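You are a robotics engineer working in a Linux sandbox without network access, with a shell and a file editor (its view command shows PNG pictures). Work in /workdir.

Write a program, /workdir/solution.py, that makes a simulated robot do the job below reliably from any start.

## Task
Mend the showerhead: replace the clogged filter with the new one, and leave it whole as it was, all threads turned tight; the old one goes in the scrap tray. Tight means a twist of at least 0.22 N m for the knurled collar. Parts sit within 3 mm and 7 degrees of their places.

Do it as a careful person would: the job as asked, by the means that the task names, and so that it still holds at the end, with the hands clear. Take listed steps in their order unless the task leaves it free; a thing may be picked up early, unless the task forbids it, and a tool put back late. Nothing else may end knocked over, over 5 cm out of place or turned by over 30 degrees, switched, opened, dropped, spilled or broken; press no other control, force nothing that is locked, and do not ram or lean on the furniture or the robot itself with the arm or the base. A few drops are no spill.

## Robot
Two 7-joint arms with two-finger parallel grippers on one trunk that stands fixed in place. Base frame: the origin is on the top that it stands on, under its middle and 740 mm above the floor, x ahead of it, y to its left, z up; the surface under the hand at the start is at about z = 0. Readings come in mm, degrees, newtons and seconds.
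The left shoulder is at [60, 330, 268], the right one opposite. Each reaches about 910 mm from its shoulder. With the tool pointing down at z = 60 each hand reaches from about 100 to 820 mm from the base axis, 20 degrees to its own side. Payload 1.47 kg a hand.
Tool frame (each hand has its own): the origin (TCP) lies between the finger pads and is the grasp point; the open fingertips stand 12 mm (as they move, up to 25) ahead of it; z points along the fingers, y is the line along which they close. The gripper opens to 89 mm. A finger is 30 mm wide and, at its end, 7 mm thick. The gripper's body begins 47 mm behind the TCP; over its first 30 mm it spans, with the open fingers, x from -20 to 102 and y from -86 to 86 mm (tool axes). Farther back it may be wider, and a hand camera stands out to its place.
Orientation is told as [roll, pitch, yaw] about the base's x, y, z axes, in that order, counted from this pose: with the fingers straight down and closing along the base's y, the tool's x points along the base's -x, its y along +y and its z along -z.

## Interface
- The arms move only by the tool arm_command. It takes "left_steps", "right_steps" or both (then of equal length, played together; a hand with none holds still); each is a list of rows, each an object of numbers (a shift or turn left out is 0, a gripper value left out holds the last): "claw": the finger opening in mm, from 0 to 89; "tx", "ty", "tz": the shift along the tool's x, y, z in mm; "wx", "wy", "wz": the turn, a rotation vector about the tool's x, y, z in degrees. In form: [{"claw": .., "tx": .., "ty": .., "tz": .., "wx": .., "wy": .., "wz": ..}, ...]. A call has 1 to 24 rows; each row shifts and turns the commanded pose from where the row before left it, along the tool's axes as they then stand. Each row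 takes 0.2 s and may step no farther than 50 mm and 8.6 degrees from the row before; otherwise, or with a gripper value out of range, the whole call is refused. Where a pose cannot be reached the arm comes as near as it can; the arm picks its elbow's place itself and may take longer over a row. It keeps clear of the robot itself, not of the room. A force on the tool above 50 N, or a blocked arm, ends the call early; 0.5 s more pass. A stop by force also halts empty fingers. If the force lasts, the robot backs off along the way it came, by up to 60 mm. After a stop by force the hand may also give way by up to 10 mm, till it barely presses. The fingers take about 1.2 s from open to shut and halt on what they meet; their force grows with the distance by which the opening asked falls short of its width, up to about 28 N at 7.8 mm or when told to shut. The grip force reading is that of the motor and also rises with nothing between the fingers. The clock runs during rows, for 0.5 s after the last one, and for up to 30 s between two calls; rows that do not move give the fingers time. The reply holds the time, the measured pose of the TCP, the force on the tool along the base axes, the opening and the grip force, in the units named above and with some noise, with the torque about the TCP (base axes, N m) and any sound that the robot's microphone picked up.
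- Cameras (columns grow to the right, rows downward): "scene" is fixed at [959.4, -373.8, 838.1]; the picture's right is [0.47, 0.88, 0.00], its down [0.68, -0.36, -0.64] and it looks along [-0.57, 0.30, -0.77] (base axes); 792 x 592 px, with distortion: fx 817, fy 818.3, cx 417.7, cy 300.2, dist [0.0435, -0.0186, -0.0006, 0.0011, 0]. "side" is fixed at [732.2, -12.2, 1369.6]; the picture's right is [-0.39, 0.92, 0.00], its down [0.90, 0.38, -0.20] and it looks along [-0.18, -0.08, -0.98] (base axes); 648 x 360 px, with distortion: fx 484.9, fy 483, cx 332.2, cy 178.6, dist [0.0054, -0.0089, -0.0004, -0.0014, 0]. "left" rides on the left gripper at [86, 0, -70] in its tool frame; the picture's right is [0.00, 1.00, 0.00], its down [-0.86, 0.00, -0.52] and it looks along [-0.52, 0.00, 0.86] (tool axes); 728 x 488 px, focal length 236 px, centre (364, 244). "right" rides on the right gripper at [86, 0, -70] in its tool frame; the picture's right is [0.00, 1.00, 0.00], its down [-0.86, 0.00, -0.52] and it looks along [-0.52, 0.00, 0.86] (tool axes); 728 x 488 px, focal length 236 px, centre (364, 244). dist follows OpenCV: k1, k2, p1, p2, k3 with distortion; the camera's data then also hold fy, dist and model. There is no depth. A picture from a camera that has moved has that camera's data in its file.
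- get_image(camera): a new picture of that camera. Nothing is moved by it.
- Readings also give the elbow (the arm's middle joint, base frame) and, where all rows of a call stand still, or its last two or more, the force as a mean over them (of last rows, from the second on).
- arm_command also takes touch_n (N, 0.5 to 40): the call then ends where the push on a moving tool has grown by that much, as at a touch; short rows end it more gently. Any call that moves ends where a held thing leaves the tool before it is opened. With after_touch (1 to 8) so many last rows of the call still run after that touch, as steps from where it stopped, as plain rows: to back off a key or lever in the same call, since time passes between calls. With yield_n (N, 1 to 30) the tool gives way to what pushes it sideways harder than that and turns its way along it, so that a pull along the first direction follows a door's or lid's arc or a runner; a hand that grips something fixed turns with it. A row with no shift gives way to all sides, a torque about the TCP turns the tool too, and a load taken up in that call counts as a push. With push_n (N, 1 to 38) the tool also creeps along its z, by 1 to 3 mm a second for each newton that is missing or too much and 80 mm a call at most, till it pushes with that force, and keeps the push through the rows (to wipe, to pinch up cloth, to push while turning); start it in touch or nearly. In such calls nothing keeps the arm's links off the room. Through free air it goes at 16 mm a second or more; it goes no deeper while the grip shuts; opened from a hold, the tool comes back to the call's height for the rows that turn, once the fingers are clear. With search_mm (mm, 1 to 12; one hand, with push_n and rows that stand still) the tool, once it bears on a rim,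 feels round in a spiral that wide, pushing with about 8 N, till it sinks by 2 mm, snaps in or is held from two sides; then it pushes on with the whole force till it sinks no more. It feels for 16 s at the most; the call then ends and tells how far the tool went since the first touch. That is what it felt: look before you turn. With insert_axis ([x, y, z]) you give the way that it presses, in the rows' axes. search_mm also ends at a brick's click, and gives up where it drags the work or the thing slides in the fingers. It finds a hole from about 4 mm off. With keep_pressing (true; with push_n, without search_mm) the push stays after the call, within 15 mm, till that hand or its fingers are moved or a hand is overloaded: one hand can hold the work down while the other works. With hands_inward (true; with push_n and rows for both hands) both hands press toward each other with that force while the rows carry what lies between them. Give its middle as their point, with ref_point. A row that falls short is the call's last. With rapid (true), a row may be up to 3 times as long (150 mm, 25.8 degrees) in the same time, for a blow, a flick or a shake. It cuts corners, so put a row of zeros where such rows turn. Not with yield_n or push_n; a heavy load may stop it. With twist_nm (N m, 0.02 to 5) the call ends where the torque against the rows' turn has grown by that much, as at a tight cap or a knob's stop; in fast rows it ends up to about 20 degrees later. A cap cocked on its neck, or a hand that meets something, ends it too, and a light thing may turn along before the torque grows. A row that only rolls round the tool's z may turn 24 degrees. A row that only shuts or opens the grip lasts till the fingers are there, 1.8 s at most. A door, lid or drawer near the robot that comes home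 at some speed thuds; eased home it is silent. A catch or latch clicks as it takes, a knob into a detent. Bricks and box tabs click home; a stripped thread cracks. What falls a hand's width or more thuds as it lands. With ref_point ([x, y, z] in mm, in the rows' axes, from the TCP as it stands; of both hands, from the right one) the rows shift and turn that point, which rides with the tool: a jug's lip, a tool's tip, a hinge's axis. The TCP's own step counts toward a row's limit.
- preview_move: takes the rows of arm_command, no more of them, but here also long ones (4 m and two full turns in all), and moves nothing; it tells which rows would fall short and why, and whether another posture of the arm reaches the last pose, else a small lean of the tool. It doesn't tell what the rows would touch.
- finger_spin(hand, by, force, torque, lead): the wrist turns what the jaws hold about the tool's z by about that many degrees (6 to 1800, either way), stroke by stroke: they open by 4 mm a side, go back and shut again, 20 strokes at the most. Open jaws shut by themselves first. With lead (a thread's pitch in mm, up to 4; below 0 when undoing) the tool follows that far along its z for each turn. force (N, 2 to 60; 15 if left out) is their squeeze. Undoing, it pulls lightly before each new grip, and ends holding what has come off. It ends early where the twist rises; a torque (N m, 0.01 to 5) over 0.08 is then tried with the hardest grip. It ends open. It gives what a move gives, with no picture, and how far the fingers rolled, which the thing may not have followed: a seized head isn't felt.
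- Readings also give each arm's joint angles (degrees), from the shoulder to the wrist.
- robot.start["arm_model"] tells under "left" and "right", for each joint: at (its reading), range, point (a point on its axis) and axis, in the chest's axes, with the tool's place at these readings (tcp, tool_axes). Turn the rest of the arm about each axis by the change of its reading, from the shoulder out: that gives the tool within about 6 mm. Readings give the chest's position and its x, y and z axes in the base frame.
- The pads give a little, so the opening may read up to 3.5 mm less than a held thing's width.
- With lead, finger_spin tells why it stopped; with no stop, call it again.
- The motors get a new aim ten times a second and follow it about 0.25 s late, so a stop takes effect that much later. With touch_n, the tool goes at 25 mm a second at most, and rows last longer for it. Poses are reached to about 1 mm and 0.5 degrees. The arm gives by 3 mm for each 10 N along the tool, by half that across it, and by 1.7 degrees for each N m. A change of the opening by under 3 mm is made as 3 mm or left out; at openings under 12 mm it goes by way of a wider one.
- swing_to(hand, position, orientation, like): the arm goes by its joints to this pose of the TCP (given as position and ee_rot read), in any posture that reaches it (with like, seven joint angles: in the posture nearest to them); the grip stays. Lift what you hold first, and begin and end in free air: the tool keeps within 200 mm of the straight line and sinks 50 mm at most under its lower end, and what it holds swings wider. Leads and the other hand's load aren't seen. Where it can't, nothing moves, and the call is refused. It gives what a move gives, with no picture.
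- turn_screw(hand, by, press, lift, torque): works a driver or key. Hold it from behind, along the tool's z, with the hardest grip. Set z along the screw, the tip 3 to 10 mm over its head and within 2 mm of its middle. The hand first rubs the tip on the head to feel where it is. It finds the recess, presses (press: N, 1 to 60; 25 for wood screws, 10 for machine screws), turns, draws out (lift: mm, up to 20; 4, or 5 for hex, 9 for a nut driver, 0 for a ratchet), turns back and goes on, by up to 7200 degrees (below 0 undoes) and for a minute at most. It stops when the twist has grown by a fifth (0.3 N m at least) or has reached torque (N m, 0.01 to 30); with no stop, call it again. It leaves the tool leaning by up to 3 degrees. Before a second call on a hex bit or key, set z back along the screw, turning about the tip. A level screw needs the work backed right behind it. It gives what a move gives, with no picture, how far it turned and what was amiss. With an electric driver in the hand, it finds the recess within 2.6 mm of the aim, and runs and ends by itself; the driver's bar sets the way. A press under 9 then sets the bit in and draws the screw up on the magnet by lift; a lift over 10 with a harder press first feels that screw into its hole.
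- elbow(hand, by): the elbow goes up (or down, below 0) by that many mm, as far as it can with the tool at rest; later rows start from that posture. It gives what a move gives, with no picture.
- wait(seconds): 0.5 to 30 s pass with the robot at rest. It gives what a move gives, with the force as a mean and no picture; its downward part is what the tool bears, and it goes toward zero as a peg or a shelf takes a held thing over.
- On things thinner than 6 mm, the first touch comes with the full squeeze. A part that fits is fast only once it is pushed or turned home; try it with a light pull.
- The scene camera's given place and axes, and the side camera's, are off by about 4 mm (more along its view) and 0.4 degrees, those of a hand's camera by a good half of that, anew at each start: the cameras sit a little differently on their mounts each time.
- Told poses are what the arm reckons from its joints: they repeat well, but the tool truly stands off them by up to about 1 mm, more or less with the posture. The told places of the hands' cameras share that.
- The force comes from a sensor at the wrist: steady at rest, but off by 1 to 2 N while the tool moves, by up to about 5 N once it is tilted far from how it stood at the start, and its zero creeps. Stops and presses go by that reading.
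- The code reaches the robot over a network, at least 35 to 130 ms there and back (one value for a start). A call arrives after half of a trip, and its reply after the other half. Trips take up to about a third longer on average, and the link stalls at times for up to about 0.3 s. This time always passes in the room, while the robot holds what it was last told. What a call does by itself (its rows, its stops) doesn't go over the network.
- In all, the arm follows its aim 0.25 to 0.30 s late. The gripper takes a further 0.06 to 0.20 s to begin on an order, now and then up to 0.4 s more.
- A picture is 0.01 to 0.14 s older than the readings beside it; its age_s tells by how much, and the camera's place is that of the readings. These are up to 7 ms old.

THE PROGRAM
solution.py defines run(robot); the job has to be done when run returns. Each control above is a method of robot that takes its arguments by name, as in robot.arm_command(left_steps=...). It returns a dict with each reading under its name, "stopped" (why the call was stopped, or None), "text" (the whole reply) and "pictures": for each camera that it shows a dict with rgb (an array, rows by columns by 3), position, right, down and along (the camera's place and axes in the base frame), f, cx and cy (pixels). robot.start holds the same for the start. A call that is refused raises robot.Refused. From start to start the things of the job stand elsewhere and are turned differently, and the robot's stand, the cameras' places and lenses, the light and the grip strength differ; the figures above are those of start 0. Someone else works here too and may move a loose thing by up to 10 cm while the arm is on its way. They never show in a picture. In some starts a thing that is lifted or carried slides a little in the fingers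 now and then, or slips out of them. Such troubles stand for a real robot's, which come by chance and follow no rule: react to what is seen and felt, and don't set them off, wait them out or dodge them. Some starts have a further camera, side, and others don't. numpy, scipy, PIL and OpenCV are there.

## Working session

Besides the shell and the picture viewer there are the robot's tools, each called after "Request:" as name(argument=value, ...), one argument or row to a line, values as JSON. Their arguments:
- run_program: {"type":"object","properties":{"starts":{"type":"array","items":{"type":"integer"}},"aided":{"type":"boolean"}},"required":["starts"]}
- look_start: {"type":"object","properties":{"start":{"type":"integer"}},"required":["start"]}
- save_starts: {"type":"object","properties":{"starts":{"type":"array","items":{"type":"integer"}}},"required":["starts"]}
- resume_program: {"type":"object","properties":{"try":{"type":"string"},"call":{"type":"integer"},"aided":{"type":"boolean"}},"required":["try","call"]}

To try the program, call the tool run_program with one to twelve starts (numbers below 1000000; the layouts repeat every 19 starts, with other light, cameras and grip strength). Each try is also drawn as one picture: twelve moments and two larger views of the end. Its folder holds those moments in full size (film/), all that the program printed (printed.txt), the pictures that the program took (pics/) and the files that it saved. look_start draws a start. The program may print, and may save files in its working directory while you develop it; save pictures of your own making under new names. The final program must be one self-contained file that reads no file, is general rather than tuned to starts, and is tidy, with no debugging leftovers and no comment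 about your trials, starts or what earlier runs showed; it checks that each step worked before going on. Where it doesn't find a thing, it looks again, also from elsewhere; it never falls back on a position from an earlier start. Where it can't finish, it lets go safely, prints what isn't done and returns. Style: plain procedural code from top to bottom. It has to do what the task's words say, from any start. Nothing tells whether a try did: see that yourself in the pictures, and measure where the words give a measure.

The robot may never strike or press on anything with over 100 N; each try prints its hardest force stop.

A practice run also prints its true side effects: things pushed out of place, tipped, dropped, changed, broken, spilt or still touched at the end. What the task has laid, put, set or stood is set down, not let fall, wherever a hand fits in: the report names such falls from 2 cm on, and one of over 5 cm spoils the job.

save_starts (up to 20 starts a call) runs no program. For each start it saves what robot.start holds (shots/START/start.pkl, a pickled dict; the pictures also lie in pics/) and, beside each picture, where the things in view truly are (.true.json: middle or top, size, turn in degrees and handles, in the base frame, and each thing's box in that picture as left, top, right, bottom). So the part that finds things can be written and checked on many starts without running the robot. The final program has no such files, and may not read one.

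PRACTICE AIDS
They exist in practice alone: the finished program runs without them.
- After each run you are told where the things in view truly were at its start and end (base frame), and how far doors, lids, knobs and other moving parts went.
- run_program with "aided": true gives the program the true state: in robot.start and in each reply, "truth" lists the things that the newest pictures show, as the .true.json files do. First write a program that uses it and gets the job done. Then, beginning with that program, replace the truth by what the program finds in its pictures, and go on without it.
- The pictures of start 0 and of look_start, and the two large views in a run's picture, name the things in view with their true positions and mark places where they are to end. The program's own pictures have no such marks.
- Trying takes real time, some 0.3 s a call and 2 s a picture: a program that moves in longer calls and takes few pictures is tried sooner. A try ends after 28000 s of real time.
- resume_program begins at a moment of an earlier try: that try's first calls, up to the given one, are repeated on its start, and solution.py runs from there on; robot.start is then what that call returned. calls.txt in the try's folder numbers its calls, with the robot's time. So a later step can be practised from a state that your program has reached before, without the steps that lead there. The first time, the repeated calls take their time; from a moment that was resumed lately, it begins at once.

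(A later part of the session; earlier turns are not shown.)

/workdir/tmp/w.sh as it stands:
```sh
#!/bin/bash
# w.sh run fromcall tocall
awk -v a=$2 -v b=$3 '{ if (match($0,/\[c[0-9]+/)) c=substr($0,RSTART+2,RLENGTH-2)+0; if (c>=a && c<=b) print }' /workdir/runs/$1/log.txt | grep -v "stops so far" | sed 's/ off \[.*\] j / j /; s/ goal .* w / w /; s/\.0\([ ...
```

```bash
cd /workdir && tmp/w.sh 054_start120 183 275 215 | grep -v "ROUTE\|preview" | head -40; python3 tmp/t_pull.py 054_start120 "new filter" 2 | tail -32
```

```text
LOSE [c183 p35 t339] new filter is not where it was expected [0.16,0.48] [174.9,0.3,74] TRUE [89,-27,17] tilt 91 yaw -101.0
spot [c187 p39 t339] new filter 0.34 ([129,-41,17.5],[-0.92,0.38,0])
travel [c191 p39 t358] right [129,-41,153,0,0,20] j [86,-30,-10,157,-6,52,-119] elb 26
sight [c193 p40 t359] new filter right [0.24,0.53] table [138.3,-20,25.6] [-0.95,-0,-0.3] TRUE [89,-27,17] tilt 91 yaw -101.0
spot PULL [c197 p44 t359] new filter [138.3,-20,25.6] [-0.95,-0,-0.3]
make_way right [410,-180,340,0,0,-218] j [21,-19,2,118,0,81,60] elb [17.1,-345,561.9]
travel [c205 p44 t392] left [135,-22,146,0,1,28] j [53,-16,24,146,10,48,-82] elb 34
move [c206 p44 t397] False [135.3,-23.2,37.4,0,1.1,28.7] w 71.9 
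spot PULLED [c209 p44 t403] False [138.3,-20,25.6] [-0.95,-0,-0.3] TRUE [89,-27,17] tilt 91 yaw -101.0
LOSE [c209 p44 t403] new filter cannot be taken where it seems to be [] [138.3,-20,25.6] TRUE [89,-27,17] tilt 91 yaw -101.0
Trouble: the new filter cannot be taken where it seems to be.
make_way left [410,230,340,-0,-0,224] j [1,-23,12,120,5,82,56] elb [-5.8,320,558.1]
travel [c216 p44 t419] right [175,0,153,0,0,240] j [54,-18,17,148,7,50,5] elb 28
LOSE [c218 p45 t420] new filter is not where it was expected [0.12,0.37] [174.9,0.3,74] TRUE [86,-40,17] tilt 91 yaw -105.0
travel [c220 p45 t429] left [360,80,340,0,0,-147] j [9,-19,26,116,8,82,66] elb 45
make_way left [460,230,340,0,-0,219] j [0,-13,12,112,3,81,50] elb [44.1,319,565]
travel [c225 p45 t437] right [410,-130,420,0,0,158] j [27,-12,2,98,1,94,51] elb 2
spot [c229 p49 t437] new filter 0.37 ([81,-37,17.5],[-0.92,0.38,0])
travel [c233 p49 t452] right [81,-37,153,0,0,20] j [86,-30,-1,158,-0,52,-114] elb 1
sight [c235 p50 t453] new filter right [0.73] table [86.1,-40.2,17.5] [0.96,-0.27,-0] TRUE [86,-40,17] tilt 91 yaw -105.0
spot PULL [c239 p54 t453] new filter [86.1,-40.2,17.5] [0.96,-0.27,-0]
spot PULLED [c239 p54 t453] False [86.1,-40.2,17.5] [0.96,-0.27,-0] TRUE [86,-40,17] tilt 91 yaw -105.0
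LOSE [c239 p54 t453] new filter cannot be taken where it seems to be [] [86.1,-40.2,17.5] TRUE [86,-40,17] tilt 91 yaw -105.0
Trouble: the new filter cannot be taken where it seems to be.
travel [c242 p54 t464] left [260,30,340,0,0,-163] j [28,-25,22,121,9,83,64] elb 56
make_way left [410,230,340,-0,0,224] j [12,-22,4,120,1,82,59] elb [-1.1,338.9,558.8]
travel [c248 p54 t476] right [410,-130,340,0,0,178] j [27,-15,2,114,1,81,31] elb 3
spot [c252 p58 t476] new filter 0.27 ([86,-33,17.5],[-0.92,0.38,0])
travel [c254 p58 t485] left [260,30,420,0,0,-137] j [22,-23,25,105,10,96,89] elb 58
travel [c256 p58 t488] right [410,-130,340,0,0,149] j [23,-15,6,114,2,81,60] elb 8
spot [c260 p62 t488] new filter 0.32 ([87,-35,17.5],[-0.92,0.38,0])
make_way left [410,230,420,0,0,224] j [12,-20,3,105,1,94,59] elb [12,337.1,562]
travel [c267 p62 t507] right [87,-35,153,0,0,40] j [91,-29,-6,157,-4,52,-132] elb 17
sight [c269 p63 t508] new filter right [0.54,0.71] table [86,-42.4,17.5] [0.94,-0.35,-0] TRUE [86,-40,17] tilt 91 yaw -105.0
spot PULL [c273 p67 t508] new filter [86,-42.4,17.5] [0.94,-0.35,-0]
spot PULLED [c273 p67 t508] False [86,-42.4,17.5] [0.94,-0.35,-0] TRUE [86,-40,17] tilt 91 yaw -105.0
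LOSE [c273 p67 t508] new filter cannot be taken where it seems to be [] [86,-42.4,17.5] TRUE [86,-40,17] tilt 91 yaw -105.0
Trouble: the new filter cannot be taken where it seems to be.
[174.85522767   0.25300262   0.        ] [458.75 127.5  285.  ] [ 1.0000000e+00 -2.4492936e-16  0.0000000e+00  6.7600000e+02] namespace(where='table', centre=array([ 86.07472299, -40.23695723,  17.51225276]), axis=array([ 0.96225163, -0.27212131, -0.00466811]), yaw=np.float64(-185.20000000000005), by_ends=True, fell=False, misses=[array([174.9619786 ,  -0.19795948, 150.41420482]), array([174.85522767,   0.25300262,  74.        ]), array([138.3451845 , -19.99520175,  25.5557274 ]), array([174.85522767,   0.25300262,  74.        ])], searches=2, hand='right', width=0.0)
19.987598
[[   0.   20.   26.   38.   37.    1.]
 [  22.   20.   26.   33.   34.    1.]
 [  45.   20.   21.   28.   36.    1.]
 [-135.   20.   20.   25.   28.    1.]
 [-112.   20.   22.   30.   38.    1.]
 [ -90.   20.   28.   34.   44.    1.]
 [ -67.   20.   26.   37.   46.    1.]
 [ -45.   20.   28.   39.   48.    1.]
 [ -22.   20.   29.   38.   46.    1.]
 [  68.   20.   20.   28.   35.    1.]
 [-135.   20.   25.   36.   40.    1.]
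 [ -67.   20.   37.   50.   34.    1.]
 [ -45.   20.   39.   56.   52.    1.]
 [ -22.   20.   38.   42.   39.    1.]
 [  68.   20.   28.   33.   39.    1.]
 [  90.   20.   16.   16.   34.    0.]
 [-158.   20.   20.   18.   32.    0.]
 [-135.   20.   32.   39.   48.    1.]
 [ -45.   20.   50.   50.   38.    1.]
 [ -22.   20.   45.   35.   48.    1.]]
left 48 107 0 [[85.0, -40.0, 34.0, 0.0, -1.0, 163.0], [70.0, -34.0, 34.0, 0.0, -3.0, 160.0], [79.0, -38.0, 34.0, 0.0, -4.0, 163.0]] [1001. 1001. 1001.]
left 60 421 0 [[77.0, -34.0, 32.0, 0.0, -1.0, 146.0], [101.0, -51.0, 32.0, 0.0, -2.0, 145.0], [86.0, -40.0, 32.0, 0.0, -1.0, 148.0]] [1001. 1001. 1001.]
left 72 1153 0 [[85.0, -44.0, 29.0, 0.0, 0.0, 71.0], [87.0, -37.0, 29.0, 0.0, -1.0, 77.0], [87.0, -37.0, 29.0, 0.0, 1.0, 72.0]] [1000. 1000. 1000.]
left 84 961 0 [[88.0, -56.0, 25.0, 0.0, 0.0, 96.0], [79.0, -51.0, 25.0, 0.0, 0.0, 56.0], [90.0, -34.0, 25.0, 0.0, 0.0, 57.0]] [1000. 1000. 1000.]
right 48 99 0 [[73.0, -38.0, 34.0, 0.0, -1.0, 168.0], [87.0, -40.0, 34.0, 0.0, -3.0, 164.0], [71.0, -35.0, 34.0, 0.0, -4.0, 162.0]] [1001. 1001. 1001.]
right 60 384 0 [[98.0, -49.0, 32.0, 0.0, -2.0, 144.0], [79.0, -36.0, 32.0, 0.0, -1.0, 150.0], [87.0, -41.0, 31.0, 0.0, -0.0, 153.0]] [1001. 1001. 1001.]
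right 72 1128 0 [[86.0, -42.0, 28.0, 0.0, -0.0, 81.0], [85.0, -49.0, 28.0, 0.0, 0.0, 82.0], [83.0, -48.0, 29.0, 0.0, 1.0, 70.0]] [1000. 1000. 1000.]
right 84 987 0 [[86.0, -44.0, 25.0, 0.0, -0.0, 89.0], [86.0, -39.0, 25.0, 0.0, -0.0, 102.0], [86.0, -45.0, 25.0, 0.0, -1.0, 88.0]] [1000. 1000. 1000.]
None
```

View /workdir/runs/054_start120/film.png

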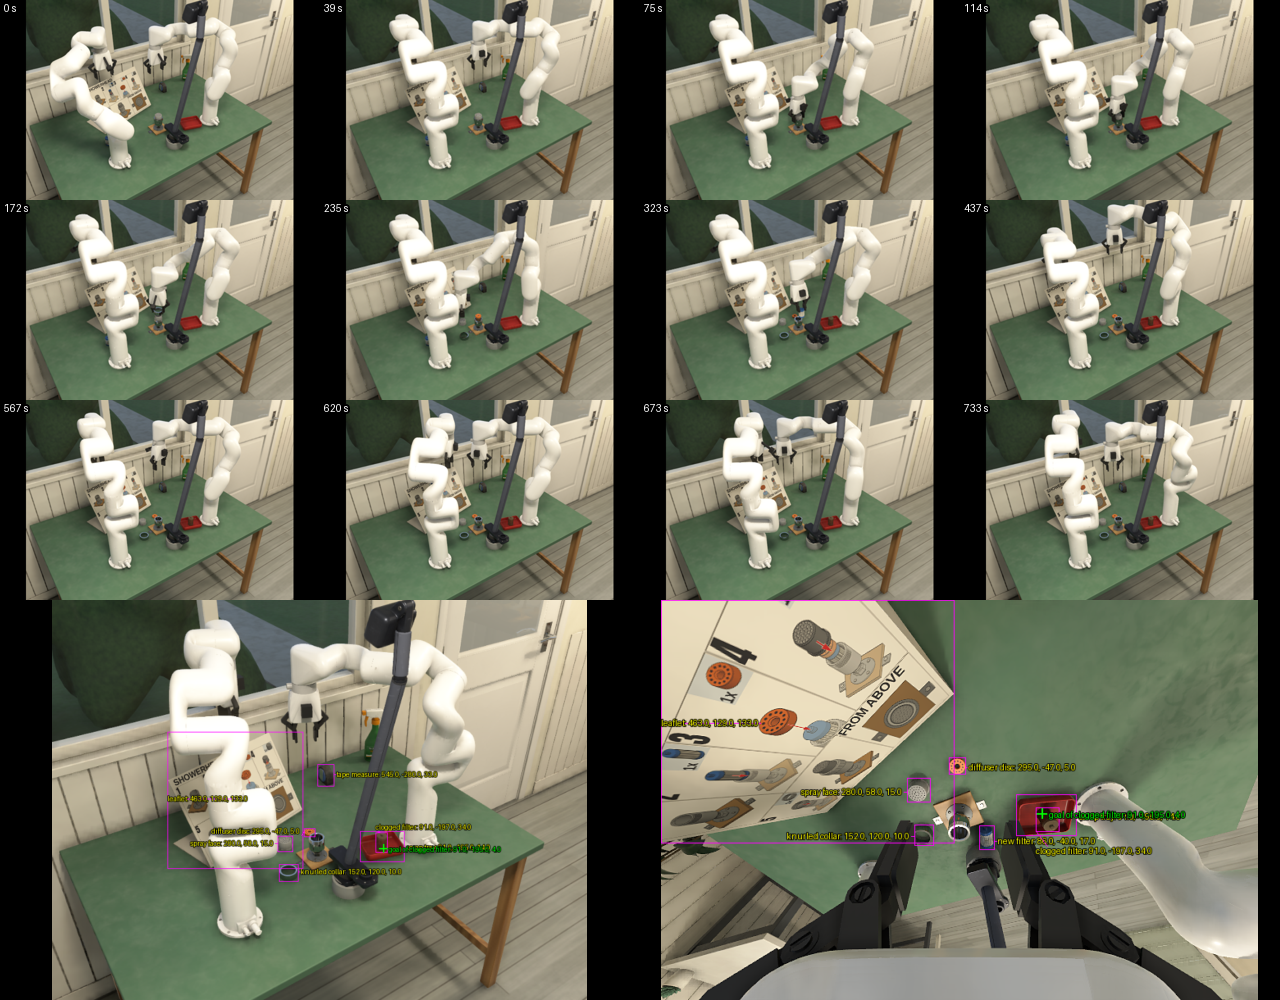

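```bash
cd /workdir; wc -l tmp/src/*; cat tmp/build.sh; cat tmp/src/10_head* tmp/src/20_plan*
```

```text
  137 tmp/src/10_head.py
  230 tmp/src/20_plan.py
  398 tmp/src/30_see.py
  192 tmp/src/40_move.py
  258 tmp/src/50_find.py
  354 tmp/src/60_carry.py
  222 tmp/src/70_job.py
 1791 total
#!/bin/bash
cd /workdir
cat tmp/src/[0-9]*.py > solution.py
for f in "$@"; do cat tmp/$f.py >> solution.py; done
python3 -m py_compile solution.py && python3 -m pyflakes solution.py 2>/dev/null | head; wc -l solution.py
"""Replace the showerhead's clogged filter. Lengths are in mm, angles in degrees, forces in N.

A pose is [x, y, z, roll, pitch, yaw] of the TCP in the base frame; a pitch above zero raises the hand's camera.
"""
from itertools import product
from types import SimpleNamespace

import cv2
import numpy as np
from scipy.optimize import least_squares
from scipy.spatial.transform import Rotation

UP = np.array([0.0, 0.0, 1.0])
TOOL_DOWN = np.diag([-1.0, 1.0, -1.0])
SHOULDER = {"left": np.array([60.0, 330.0, 268.0]), "right": np.array([60.0, -330.0, 268.0])}
OTHER = {"left": "right", "right": "left"}

# Maps of the table: corner, cell size and number of cells each way.
CORNER, CELL, CELLS = np.array([-900.0, -1100.0]), 4.0, 550
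MARGINS = (3, 10, 22)
BLOCKED = 1000.0

# Colours as log(red / green) and log(blue / green) under a light that shows the mat in its own colour.
COLOURS = {"mat": (-0.23, -0.19), "grey": (0.0, 0.0), "wood": (0.21, -0.32), "red": (1.0, -0.06),
           "cream": (0.05, -0.09), "orange": (0.47, -0.45), "blue": [(-0.44, 0.43), (-0.25, 0.32)],
           "brown": [(0.14, -0.18), (0.27, -0.19), (0.42, -0.26)]}

# The parts are round, and their heights count from their middles. width: between the pads; grip: where the fingertips
# reach down to; solids: (bore, radius, from, to); rings: the edges that show, (radius, height); paint: rings of its
# colour; dots: radii of the circles of holes on its top. In the showerhead, its middle is at the height entry as it
# meets the part below it, and at the height seat when it is home; there it shows from the height bare on.
FILTER = dict(radius=18, height=60, width=35, grip=9, entry=111, seat=74, bare=9, dots=[],
              solids=[(0, 17.5, -30, 22), (0, 5, 22, 30)],
              rings=[(16.8, 22), (17.4, 14.8), (17.8, -22.4), (18, -30), (4, 29.3)])
CAPS = [(11, 22), (17.8, 19), (17.8, -27), (2, 30), (5, 26), (13, -30), (9, -30), (4, -30)]
SHAPES = {
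    "collar": SimpleNamespace(
        radius=29, height=20.5, width=57, grip=-7.5, entry=121.7, seat=79, bare=-11, colour=None, dots=[], paint=[],
        solids=[(26.2, 28.9, -10.2, 10.2), (22.5, 26.2, 8, 10.2)],
        rings=[(27.4, 10.2), (22.5, 10.2), (28.6, -9.9), (26.2, -10.2)]),
    "face": SimpleNamespace(
        radius=24.5, height=30.5, width=44, grip=-3.5, entry=121.3, seat=96.2, bare=-4, colour="grey",
        dots=[5.05, 11.07, 17.06], paint=[(8, 15.2), (14, 15.2), (22, 8), (22, -4), (22, -15.2)],
        solids=[(0, 22.1, -11, 15.2), (0, 24.7, -15.2, -11)],
        rings=[(20.6, 14.9), (24.6, -10.9), (24.7, -14.8), (19, -15.2)]),
    "disc": SimpleNamespace(
        radius=18, height=9, width=35, grip=-3.5, entry=108.5, seat=101.5, bare=-5, colour="orange",
        dots=[12.7], paint=[(9, 4.5), (16.5, 4.5), (17.8, 0), (9, -4.5), (16.5, -4.5)],
        solids=[(0, 18, -4.5, 4.5)], rings=[(18, 4.2), (5.5, 3.5), (18, -4), (5.5, -3.5)]),
    "old filter": SimpleNamespace(colour="brown", paint=CAPS + [(17.5, 6), (17.5, -12)], **FILTER),
    "new filter": SimpleNamespace(colour="blue", paint=CAPS, **FILTER),
}
STACK = ("new filter", "disc", "face", "collar")
THREAD_START, THREAD_PITCH, STROKE_OPENING, TIGHT = 85, 2, 68, 0.4
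PLATE_TOP, TRAY_FLOOR, TRAY_RIM, CLUTTER_TOP = 10, 4, 28, 265
SILL_TOP, WINDOW_DEPTH = 380, 70
LEAFLET_HALF_WIDTH, LEAFLET_HALF_DEPTH, LEAFLET_TOP, LEAFLET_SLOPE = 210, 96, 265, 1.73

job = SimpleNamespace()


class Trouble(Exception):
    """A step did not work, and may be tried again."""


class GiveUp(Exception):
    """The job cannot be finished."""


def unit(v):
    return v / np.maximum(np.linalg.norm(v, axis=-1, keepdims=True), 1e-9)


def dot(a, b):
    return (a * b).sum(-1)


def heading(degrees):
    a = np.radians(degrees)
    return np.stack([np.cos(a), np.sin(a), 0 * a], -1)


def bearing(v):
    return np.degrees(np.arctan2(v[..., 1], v[..., 0]))


def wrapped(degrees):
    return (degrees + 180) % 360 - 180


def angle_between(a, b):
    return np.degrees(np.arccos(np.clip(dot(a, b), -1, 1)))


def turn(yaw):
    return Rotation.from_euler("z", yaw, degrees=True).as_matrix()


def tool_axes(pose):
    return Rotation.from_euler("xyz", np.asarray(pose)[..., 3:], degrees=True).as_matrix() @ TOOL_DOWN


def poses_at(points, pitch, yaw):
    return np.stack(np.broadcast_arrays(*np.atleast_2d(points).T, 0.0, pitch, yaw), -1)


def raised(pose, by):
    return pose + np.multiply.outer(by, [0, 0, 1, 0, 0, 0])


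def ring(radius, z=0.0, count=16):
    return radius * heading(np.arange(count) * 360 / count) + z * UP


def spread(centre, reach, step, axes=np.eye(3)[:2]):
    """A square of points around a centre."""
    span = np.arange(-reach, reach + 0.1, step)
    return centre + np.stack(np.meshgrid(span, span), -1).reshape(-1, 2) @ axes


def frame_of(axis, toward):
    """Axes whose z is the given axis and whose x points as nearly as it can toward a direction."""
    y = unit(np.cross(axis, toward + np.array([1e-4, 2e-4, 0])))
    return np.stack([np.cross(y, axis), y, axis], -1)


def body_points(name, axis, margin=0):
    """Points on the rims of a part, from its middle."""
    rims = [ring(radius + margin, z) for _, radius, *ends in SHAPES[name].solids for z in ends]
    return np.vstack(rims) @ frame_of(axis, UP).T


def support(name, axis):
    """How far a part reaches below its middle."""
    return -body_points(name, axis)[:, 2].min()


# ---------------------------------------------------------------- the robot's shape and the room around it

def fingertip(width):
    """How far the fingertips stand ahead of the TCP at this opening."""
    return np.sqrt(55 ** 2 - (width / 2 - 9) ** 2) - 30


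def lowest_finger(pose, width):
    """The height of the fingers' lowest corner."""
    pitch = np.radians(pose[..., 4])
    return pose[..., 2] - fingertip(width) * np.cos(pitch) - 15 * abs(np.sin(pitch))


def clear_height(pose):
    """The height from which on a hand or its load passes over the parts near this pose."""
    return np.where(np.linalg.norm(pose[..., :2] - job.head[:2], axis=-1) < 105, 128.0, 75.0)


def hand_boxes(width):
    """The hand as boxes (low corner, high corner) in the tool's axes: four for the fingers, two for their links."""
    half, end = width / 2, fingertip(width)
    boxes = []
    for x, inner, outer, back, front in ((15, half, half + 8, end - 18, end), (15, half, half + 14, end - 45, end - 18),
                                         (18, half * 0.8, max(58, half + 42), -90, end - 45)):
        boxes += [((-x, side * inner, back), (x, side * outer, front)) for side in (1, -1)]
    return boxes + [((-36, -58, -150), (36, 58, -55)), ((30, -16, -110), (104, 16, -58)),
                    ((-60, -22, -125), (-25, 22, -75)), ((-42, -42, -200), (42, 42, -150))]


def box_points(low, high, step=20):
    counts = [int(np.ceil(abs(b - a) / step)) + 1 for a, b in zip(low, high)]
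    index = np.indices(counts).reshape(3, -1).T
    last = np.array(counts) - 1
    outside = ((index == 0) | (index == last)).any(1)
    return np.array(low) + index[outside] / last * (np.array(high) - low)


def ball_gaps(balls, others):
    """The distances between each of some balls (x, y, z, radius) and each of some others."""
    gaps = np.linalg.norm(balls[..., None, :3] - others[:, :3], axis=-1)
    return gaps - balls[..., None, 3] - others[:, 3]


def arm_model(hand, poses):
    """For poses reached with the elbow up: the arm's balls, and its leeway to the joints' limits and the columns.

    The first ball is the elbow, the first five cover the upper arm, the next five the forearm, the rest the hand.
    """
    axes = tool_axes(poses)
    x, y, z = np.moveaxis(axes, -1, 0)
    centre = poses[:, :3] - 247 * z - SHOULDER[hand]
    wrist = centre
    for _ in range(5):
        out = unit(wrist * [1, 1, 0])
        across = np.cross(UP, out)
        span = np.linalg.norm(wrist, axis=1)
        fit = np.clip(span, 100, 648)
        upper = np.arctan2(dot(wrist, out), wrist[:, 2]) - np.arccos((fit ** 2 - 34716) / (595.4 * fit))
        fore = upper + np.arccos((fit ** 2 - 211967) / 209104) + np.radians(12.75)
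        forearm = np.sin(fore)[:, None] * out + np.cos(fore)[:, None] * UP
        hinge = np.cross(forearm, z)
        bend = np.degrees(np.arctan2(dot(hinge, across), dot(forearm, z)))
        hinge = unit(hinge + 0.05 * across)
        offset = unit(np.cross(z, hinge))
        wrist = centre - 76 * offset
    elbow, side = 297.7 * (np.sin(upper)[:, None] * out + np.cos(upper)[:, None] * UP), np.sign(SHOULDER[hand][1])
    outer, hinge = side * across, side * hinge
    balls = [(elbow, 58), (elbow + 85 * outer, 52), (0.65 * elbow, 60), (0.3 * elbow - 75 * outer, 52),
             (-75 * outer, 58), (wrist - 270 * forearm + 40 * outer, 68), (wrist - 190 * forearm, 55),
             (wrist - 100 * forearm + 45 * hinge, 52), (wrist + 55 * hinge, 55), (wrist - 25 * hinge, 55),
             (centre, 55), (centre + 80 * z, 52), (centre + 155 * z, 72), (centre + 220 * z, 62),
             (centre + 175 * z + 45 * y, 45), (centre + 175 * z - 45 * y, 45), (centre + 172 * z + 85 * x, 30)]
    balls = np.stack([np.c_[p + SHOULDER[hand], np.full(len(p), r)] for p, r in balls], 1)
    columns = [[*shoulder[:2], height, 62] for shoulder in SHOULDER.values() for height in (30, 80, 130, 180, 230)]
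    columns = np.array(columns + [[*SHOULDER[OTHER[hand]][:2], 250, 105]])
    leeway = [(640 - span) / 2, (span - 140) / 2, (166 - angle_between(x, offset)) / 3, 2 * (bend - 4),
              165 - np.abs(bearing(out)), 120 - np.degrees(upper), (60 + np.degrees(upper)) / 3, dot(wrist, out) - 100,
              ball_gaps(balls[:, 10:], columns).min((1, 2)) / 2]
    return balls, np.min(leeway, axis=0)


def cell_of(points):
    return np.clip(np.rint((np.asarray(points)[..., :2] - CORNER) / CELL).astype(np.int32), 0, CELLS - 1)


def map_at(grid, points):
    cell = cell_of(points)
    return grid[cell[..., 0], cell[..., 1]]


def cell_centres():
    return (CORNER + CELL * np.indices((CELLS, CELLS)).transpose(1, 2, 0)).astype(np.float32)


def grown(grid, by):
    size = 2 * int(np.ceil(by / CELL)) + 1
    return cv2.dilate(grid, cv2.getStructuringElement(cv2.MORPH_ELLIPSE, (size, size)))


def in_axes_of(place, points):
    """Coordinates of points along and across a thing that stands at place = (x, y, yaw)."""
    local = (points[..., :2] - place[:2]) @ turn(place[2])[:2, :2]
    return local[..., 0], local[..., 1]


def stand_heights():
    """Heights of the robot's own mast and columns."""
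    x, y = cell_centres().transpose(2, 0, 1)
    heights = 70.0 * (np.hypot(x, y) < 47)
    heights[(x > -108) & (x < 70) & (abs(y) < 29)] = 116
    pole = (x < 22) & (x > -260) & (abs(y) < 23)
    heights[pole] = np.maximum(heights, 116 + (22 - x) / 0.26)[pole]
    for shoulder in SHOULDER.values():
        away = np.hypot(x - shoulder[0], y - shoulder[1])
        heights[(x > -45) & (x < 60) & (abs(y - shoulder[1]) < 30)] = 75
        heights[away < 65] = np.maximum(heights, 12)[away < 65]
        heights[away < 50] = 200
    return heights.astype(np.float32)


def set_room(heights):
    """Keeps the heights of what stands fixed, grown by each margin."""
    job.room = {m: grown(np.where(heights > 0, heights + m, 0).astype(np.float32), m) for m in MARGINS + (55,)}


def height_map(margin, skip):
    """The room's heights with the showerhead, the tray and the loose parts put in, but for those in skip."""
    posts = []
    if job.head is not None and "head" not in skip:
        posts = [(job.head, 32, 82)] + [(job.head, 65, PLATE_TOP)] * (margin > MARGINS[0])
        posts += [(job.head, shape.radius + 3, shape.seat + shape.height / 2 + 3) for name, shape in SHAPES.items()
                  if job.parts[name].where == "head"]
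    for name, part in job.parts.items():
        if part.where in ("table", "tray") and name not in skip:
            posts += [(centre, radius, top) for centre, radius, top in outline_posts(name, part)]
    heights = job.room[margin].copy()
    for centre, radius, top in posts:
        (i, j), n = cell_of(centre), int((radius + margin) / CELL) + 1
        patch = np.s_[max(i - n, 0):i + n + 1, max(j - n, 0):j + n + 1]
        inside = np.linalg.norm(job.cells[patch] - centre[:2], axis=-1) < radius + margin
        heights[patch] = np.maximum(heights[patch], inside * (top + margin))
    if job.tray is not None:
        (i, j), n = cell_of(job.tray), int((85 + margin) / CELL)
        patch = np.s_[max(i - n, 0):i + n + 1, max(j - n, 0):j + n + 1]
        u, v = in_axes_of(job.tray, job.cells[patch])
        rim = abs(np.maximum(abs(u) - 63, abs(v) - 48)) < 2 + margin
        heights[patch] = np.maximum(heights[patch], rim * (TRAY_RIM + margin))
    return heights


def outline_posts(name, part):
    """Upright cylinders (middle, radius, top) that cover a part however it lies."""
    shape = SHAPES[name]
    upright = abs(part.axis[2])
    lying = np.sqrt(max(0, 1 - upright ** 2))
    top = part.centre[2] + upright * shape.height / 2 + lying * shape.radius
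    reach = lying * max(shape.height / 2 - shape.radius / 2, 0) * unit(part.axis * [1, 1, 0])
    return [(part.centre + side * reach, shape.radius + 3 * lying, top) for side in (1, -1)]


def pose_costs(hand, poses, width, skip=(), load=None):
    """0 for poses with plenty of room, more for tight ones, BLOCKED for any that hit something or are out of reach."""
    poses = np.atleast_2d(poses)
    balls, leeway = arm_model(hand, poses)
    costs = np.where(leeway < 0, BLOCKED, np.clip(16 - leeway, 0, None) / 4)
    links = balls[:, [0, 1, *range(5, 11)]]
    headroom = links[..., 2] - np.maximum(map_at(job.room[55], links), 75)
    costs += np.clip(110 - headroom[:, :3].min(1), 0, None) / 4 + BLOCKED * (headroom < 0).any(1)
    inside = map_at(job.inside, balls[:, 8:]).min(1)
    costs += 3 * (inside < 30) + BLOCKED * (inside < -120)
    if job.wall is not None:
        over_sill = balls[..., 2] - balls[..., 3] > SILL_TOP
        gap = (job.wall[3] - balls[..., :3] @ job.wall[:3] - balls[..., 3] + WINDOW_DEPTH * over_sill).min(1)
        costs += np.clip(45 - gap, 0, None) / 4 + BLOCKED * (gap < 0)
    live = np.flatnonzero(costs < BLOCKED)
    boxes = [box_points(*box) for box in hand_boxes(width)] + ([load] if load is not None else [])
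    fingers = sum(len(points) for points in boxes[:4])
    points = poses[live, None, :3] + np.vstack(boxes) @ tool_axes(poses[live]).transpose(0, 2, 1)
    cell, z = cell_of(points), points[..., 2]
    costs[live] += BLOCKED * ((z[:, :fingers] < -2).any(1) | (z[:, fingers:] < 5).any(1))
    for margin, cost in zip(MARGINS, (BLOCKED, 4, 1)):
        heights = height_map(margin, skip)[cell[..., 0], cell[..., 1]]
        costs[live] += cost * ((heights > 0) & (z < heights)).any(1)
    return np.minimum(costs, BLOCKED)


def arm_gaps(hand, poses, other_poses):
    """The least distance between this arm at any of the poses and the other arm, for each of its poses."""
    mine = arm_model(hand, np.atleast_2d(poses))[0].reshape(-1, 4)
    return np.array([ball_gaps(balls, mine).min() for balls in arm_model(OTHER[hand], np.atleast_2d(other_poses))[0]])


def between(corners, step, degrees):
    """Poses along straight lines through the corners, the first one left out."""
    poses = []
    for a, b in zip(corners, corners[1:]):
        count = int(np.ceil(max(np.linalg.norm((b - a)[:3]) / step, np.linalg.norm((b - a)[3:]) / degrees, 1)))
        poses += [a + (b - a) * (i + 1) / count for i in range(count)]
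    return np.array(poses)


def plan_routes(hand, goal, width, load=None, mind_other=False):
    """Clear ways from where the hand is to the goal, as lists of corner poses, the best first."""
    start, found = job.aim[hand], []
    turns = [t for t in wrapped(goal[5] - start[5]) + np.array([-360, 0, 360]) if abs(t) < 420]
    for scatter in (0, 120, 260, 400):
        for turning, lift, shape in product(turns, (0, 30, 70, 130, 200, 300), range(4)):
            end, top = np.r_[goal[:5], start[5] + turning], max(start[2], goal[2]) + lift
            a, b = raised(start, top - start[2]), raised(end, top - end[2])
            via = (a + b) / 2
            if scatter:
                via += job.dice.uniform(-1, 1, 6) * [scatter, scatter, 0, 0, 0, (abs(turning) + scatter / 3) / 2]
                via[3:5] *= job.dice.integers(2)
            route = [start, *([a, via, b], [a, via], [via, b], [via])[shape], end]
            poses = between(route, 15, 8)
            if (arm_model(hand, poses[len(poses) // 6:])[1] < 0).any():
                continue
            costs = pose_costs(hand, poses, width, load=load)
            leaving = np.argmax(costs < BLOCKED)
            if leaving > 6 or (costs[leaving:] >= BLOCKED).any():
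                continue
            if mind_other and arm_gaps(OTHER[hand], job.aim[OTHER[hand]], poses[3:]).min(initial=99) < 10:
                continue
            found.append((len(costs) + 2 * costs[leaving:].sum() + 20 * leaving, costs[leaving:].max(), route))
        found.sort(key=lambda item: item[0])
        if found and (found[0][1] < 4 or scatter):
            break
    return [route for _, _, route in found]
```

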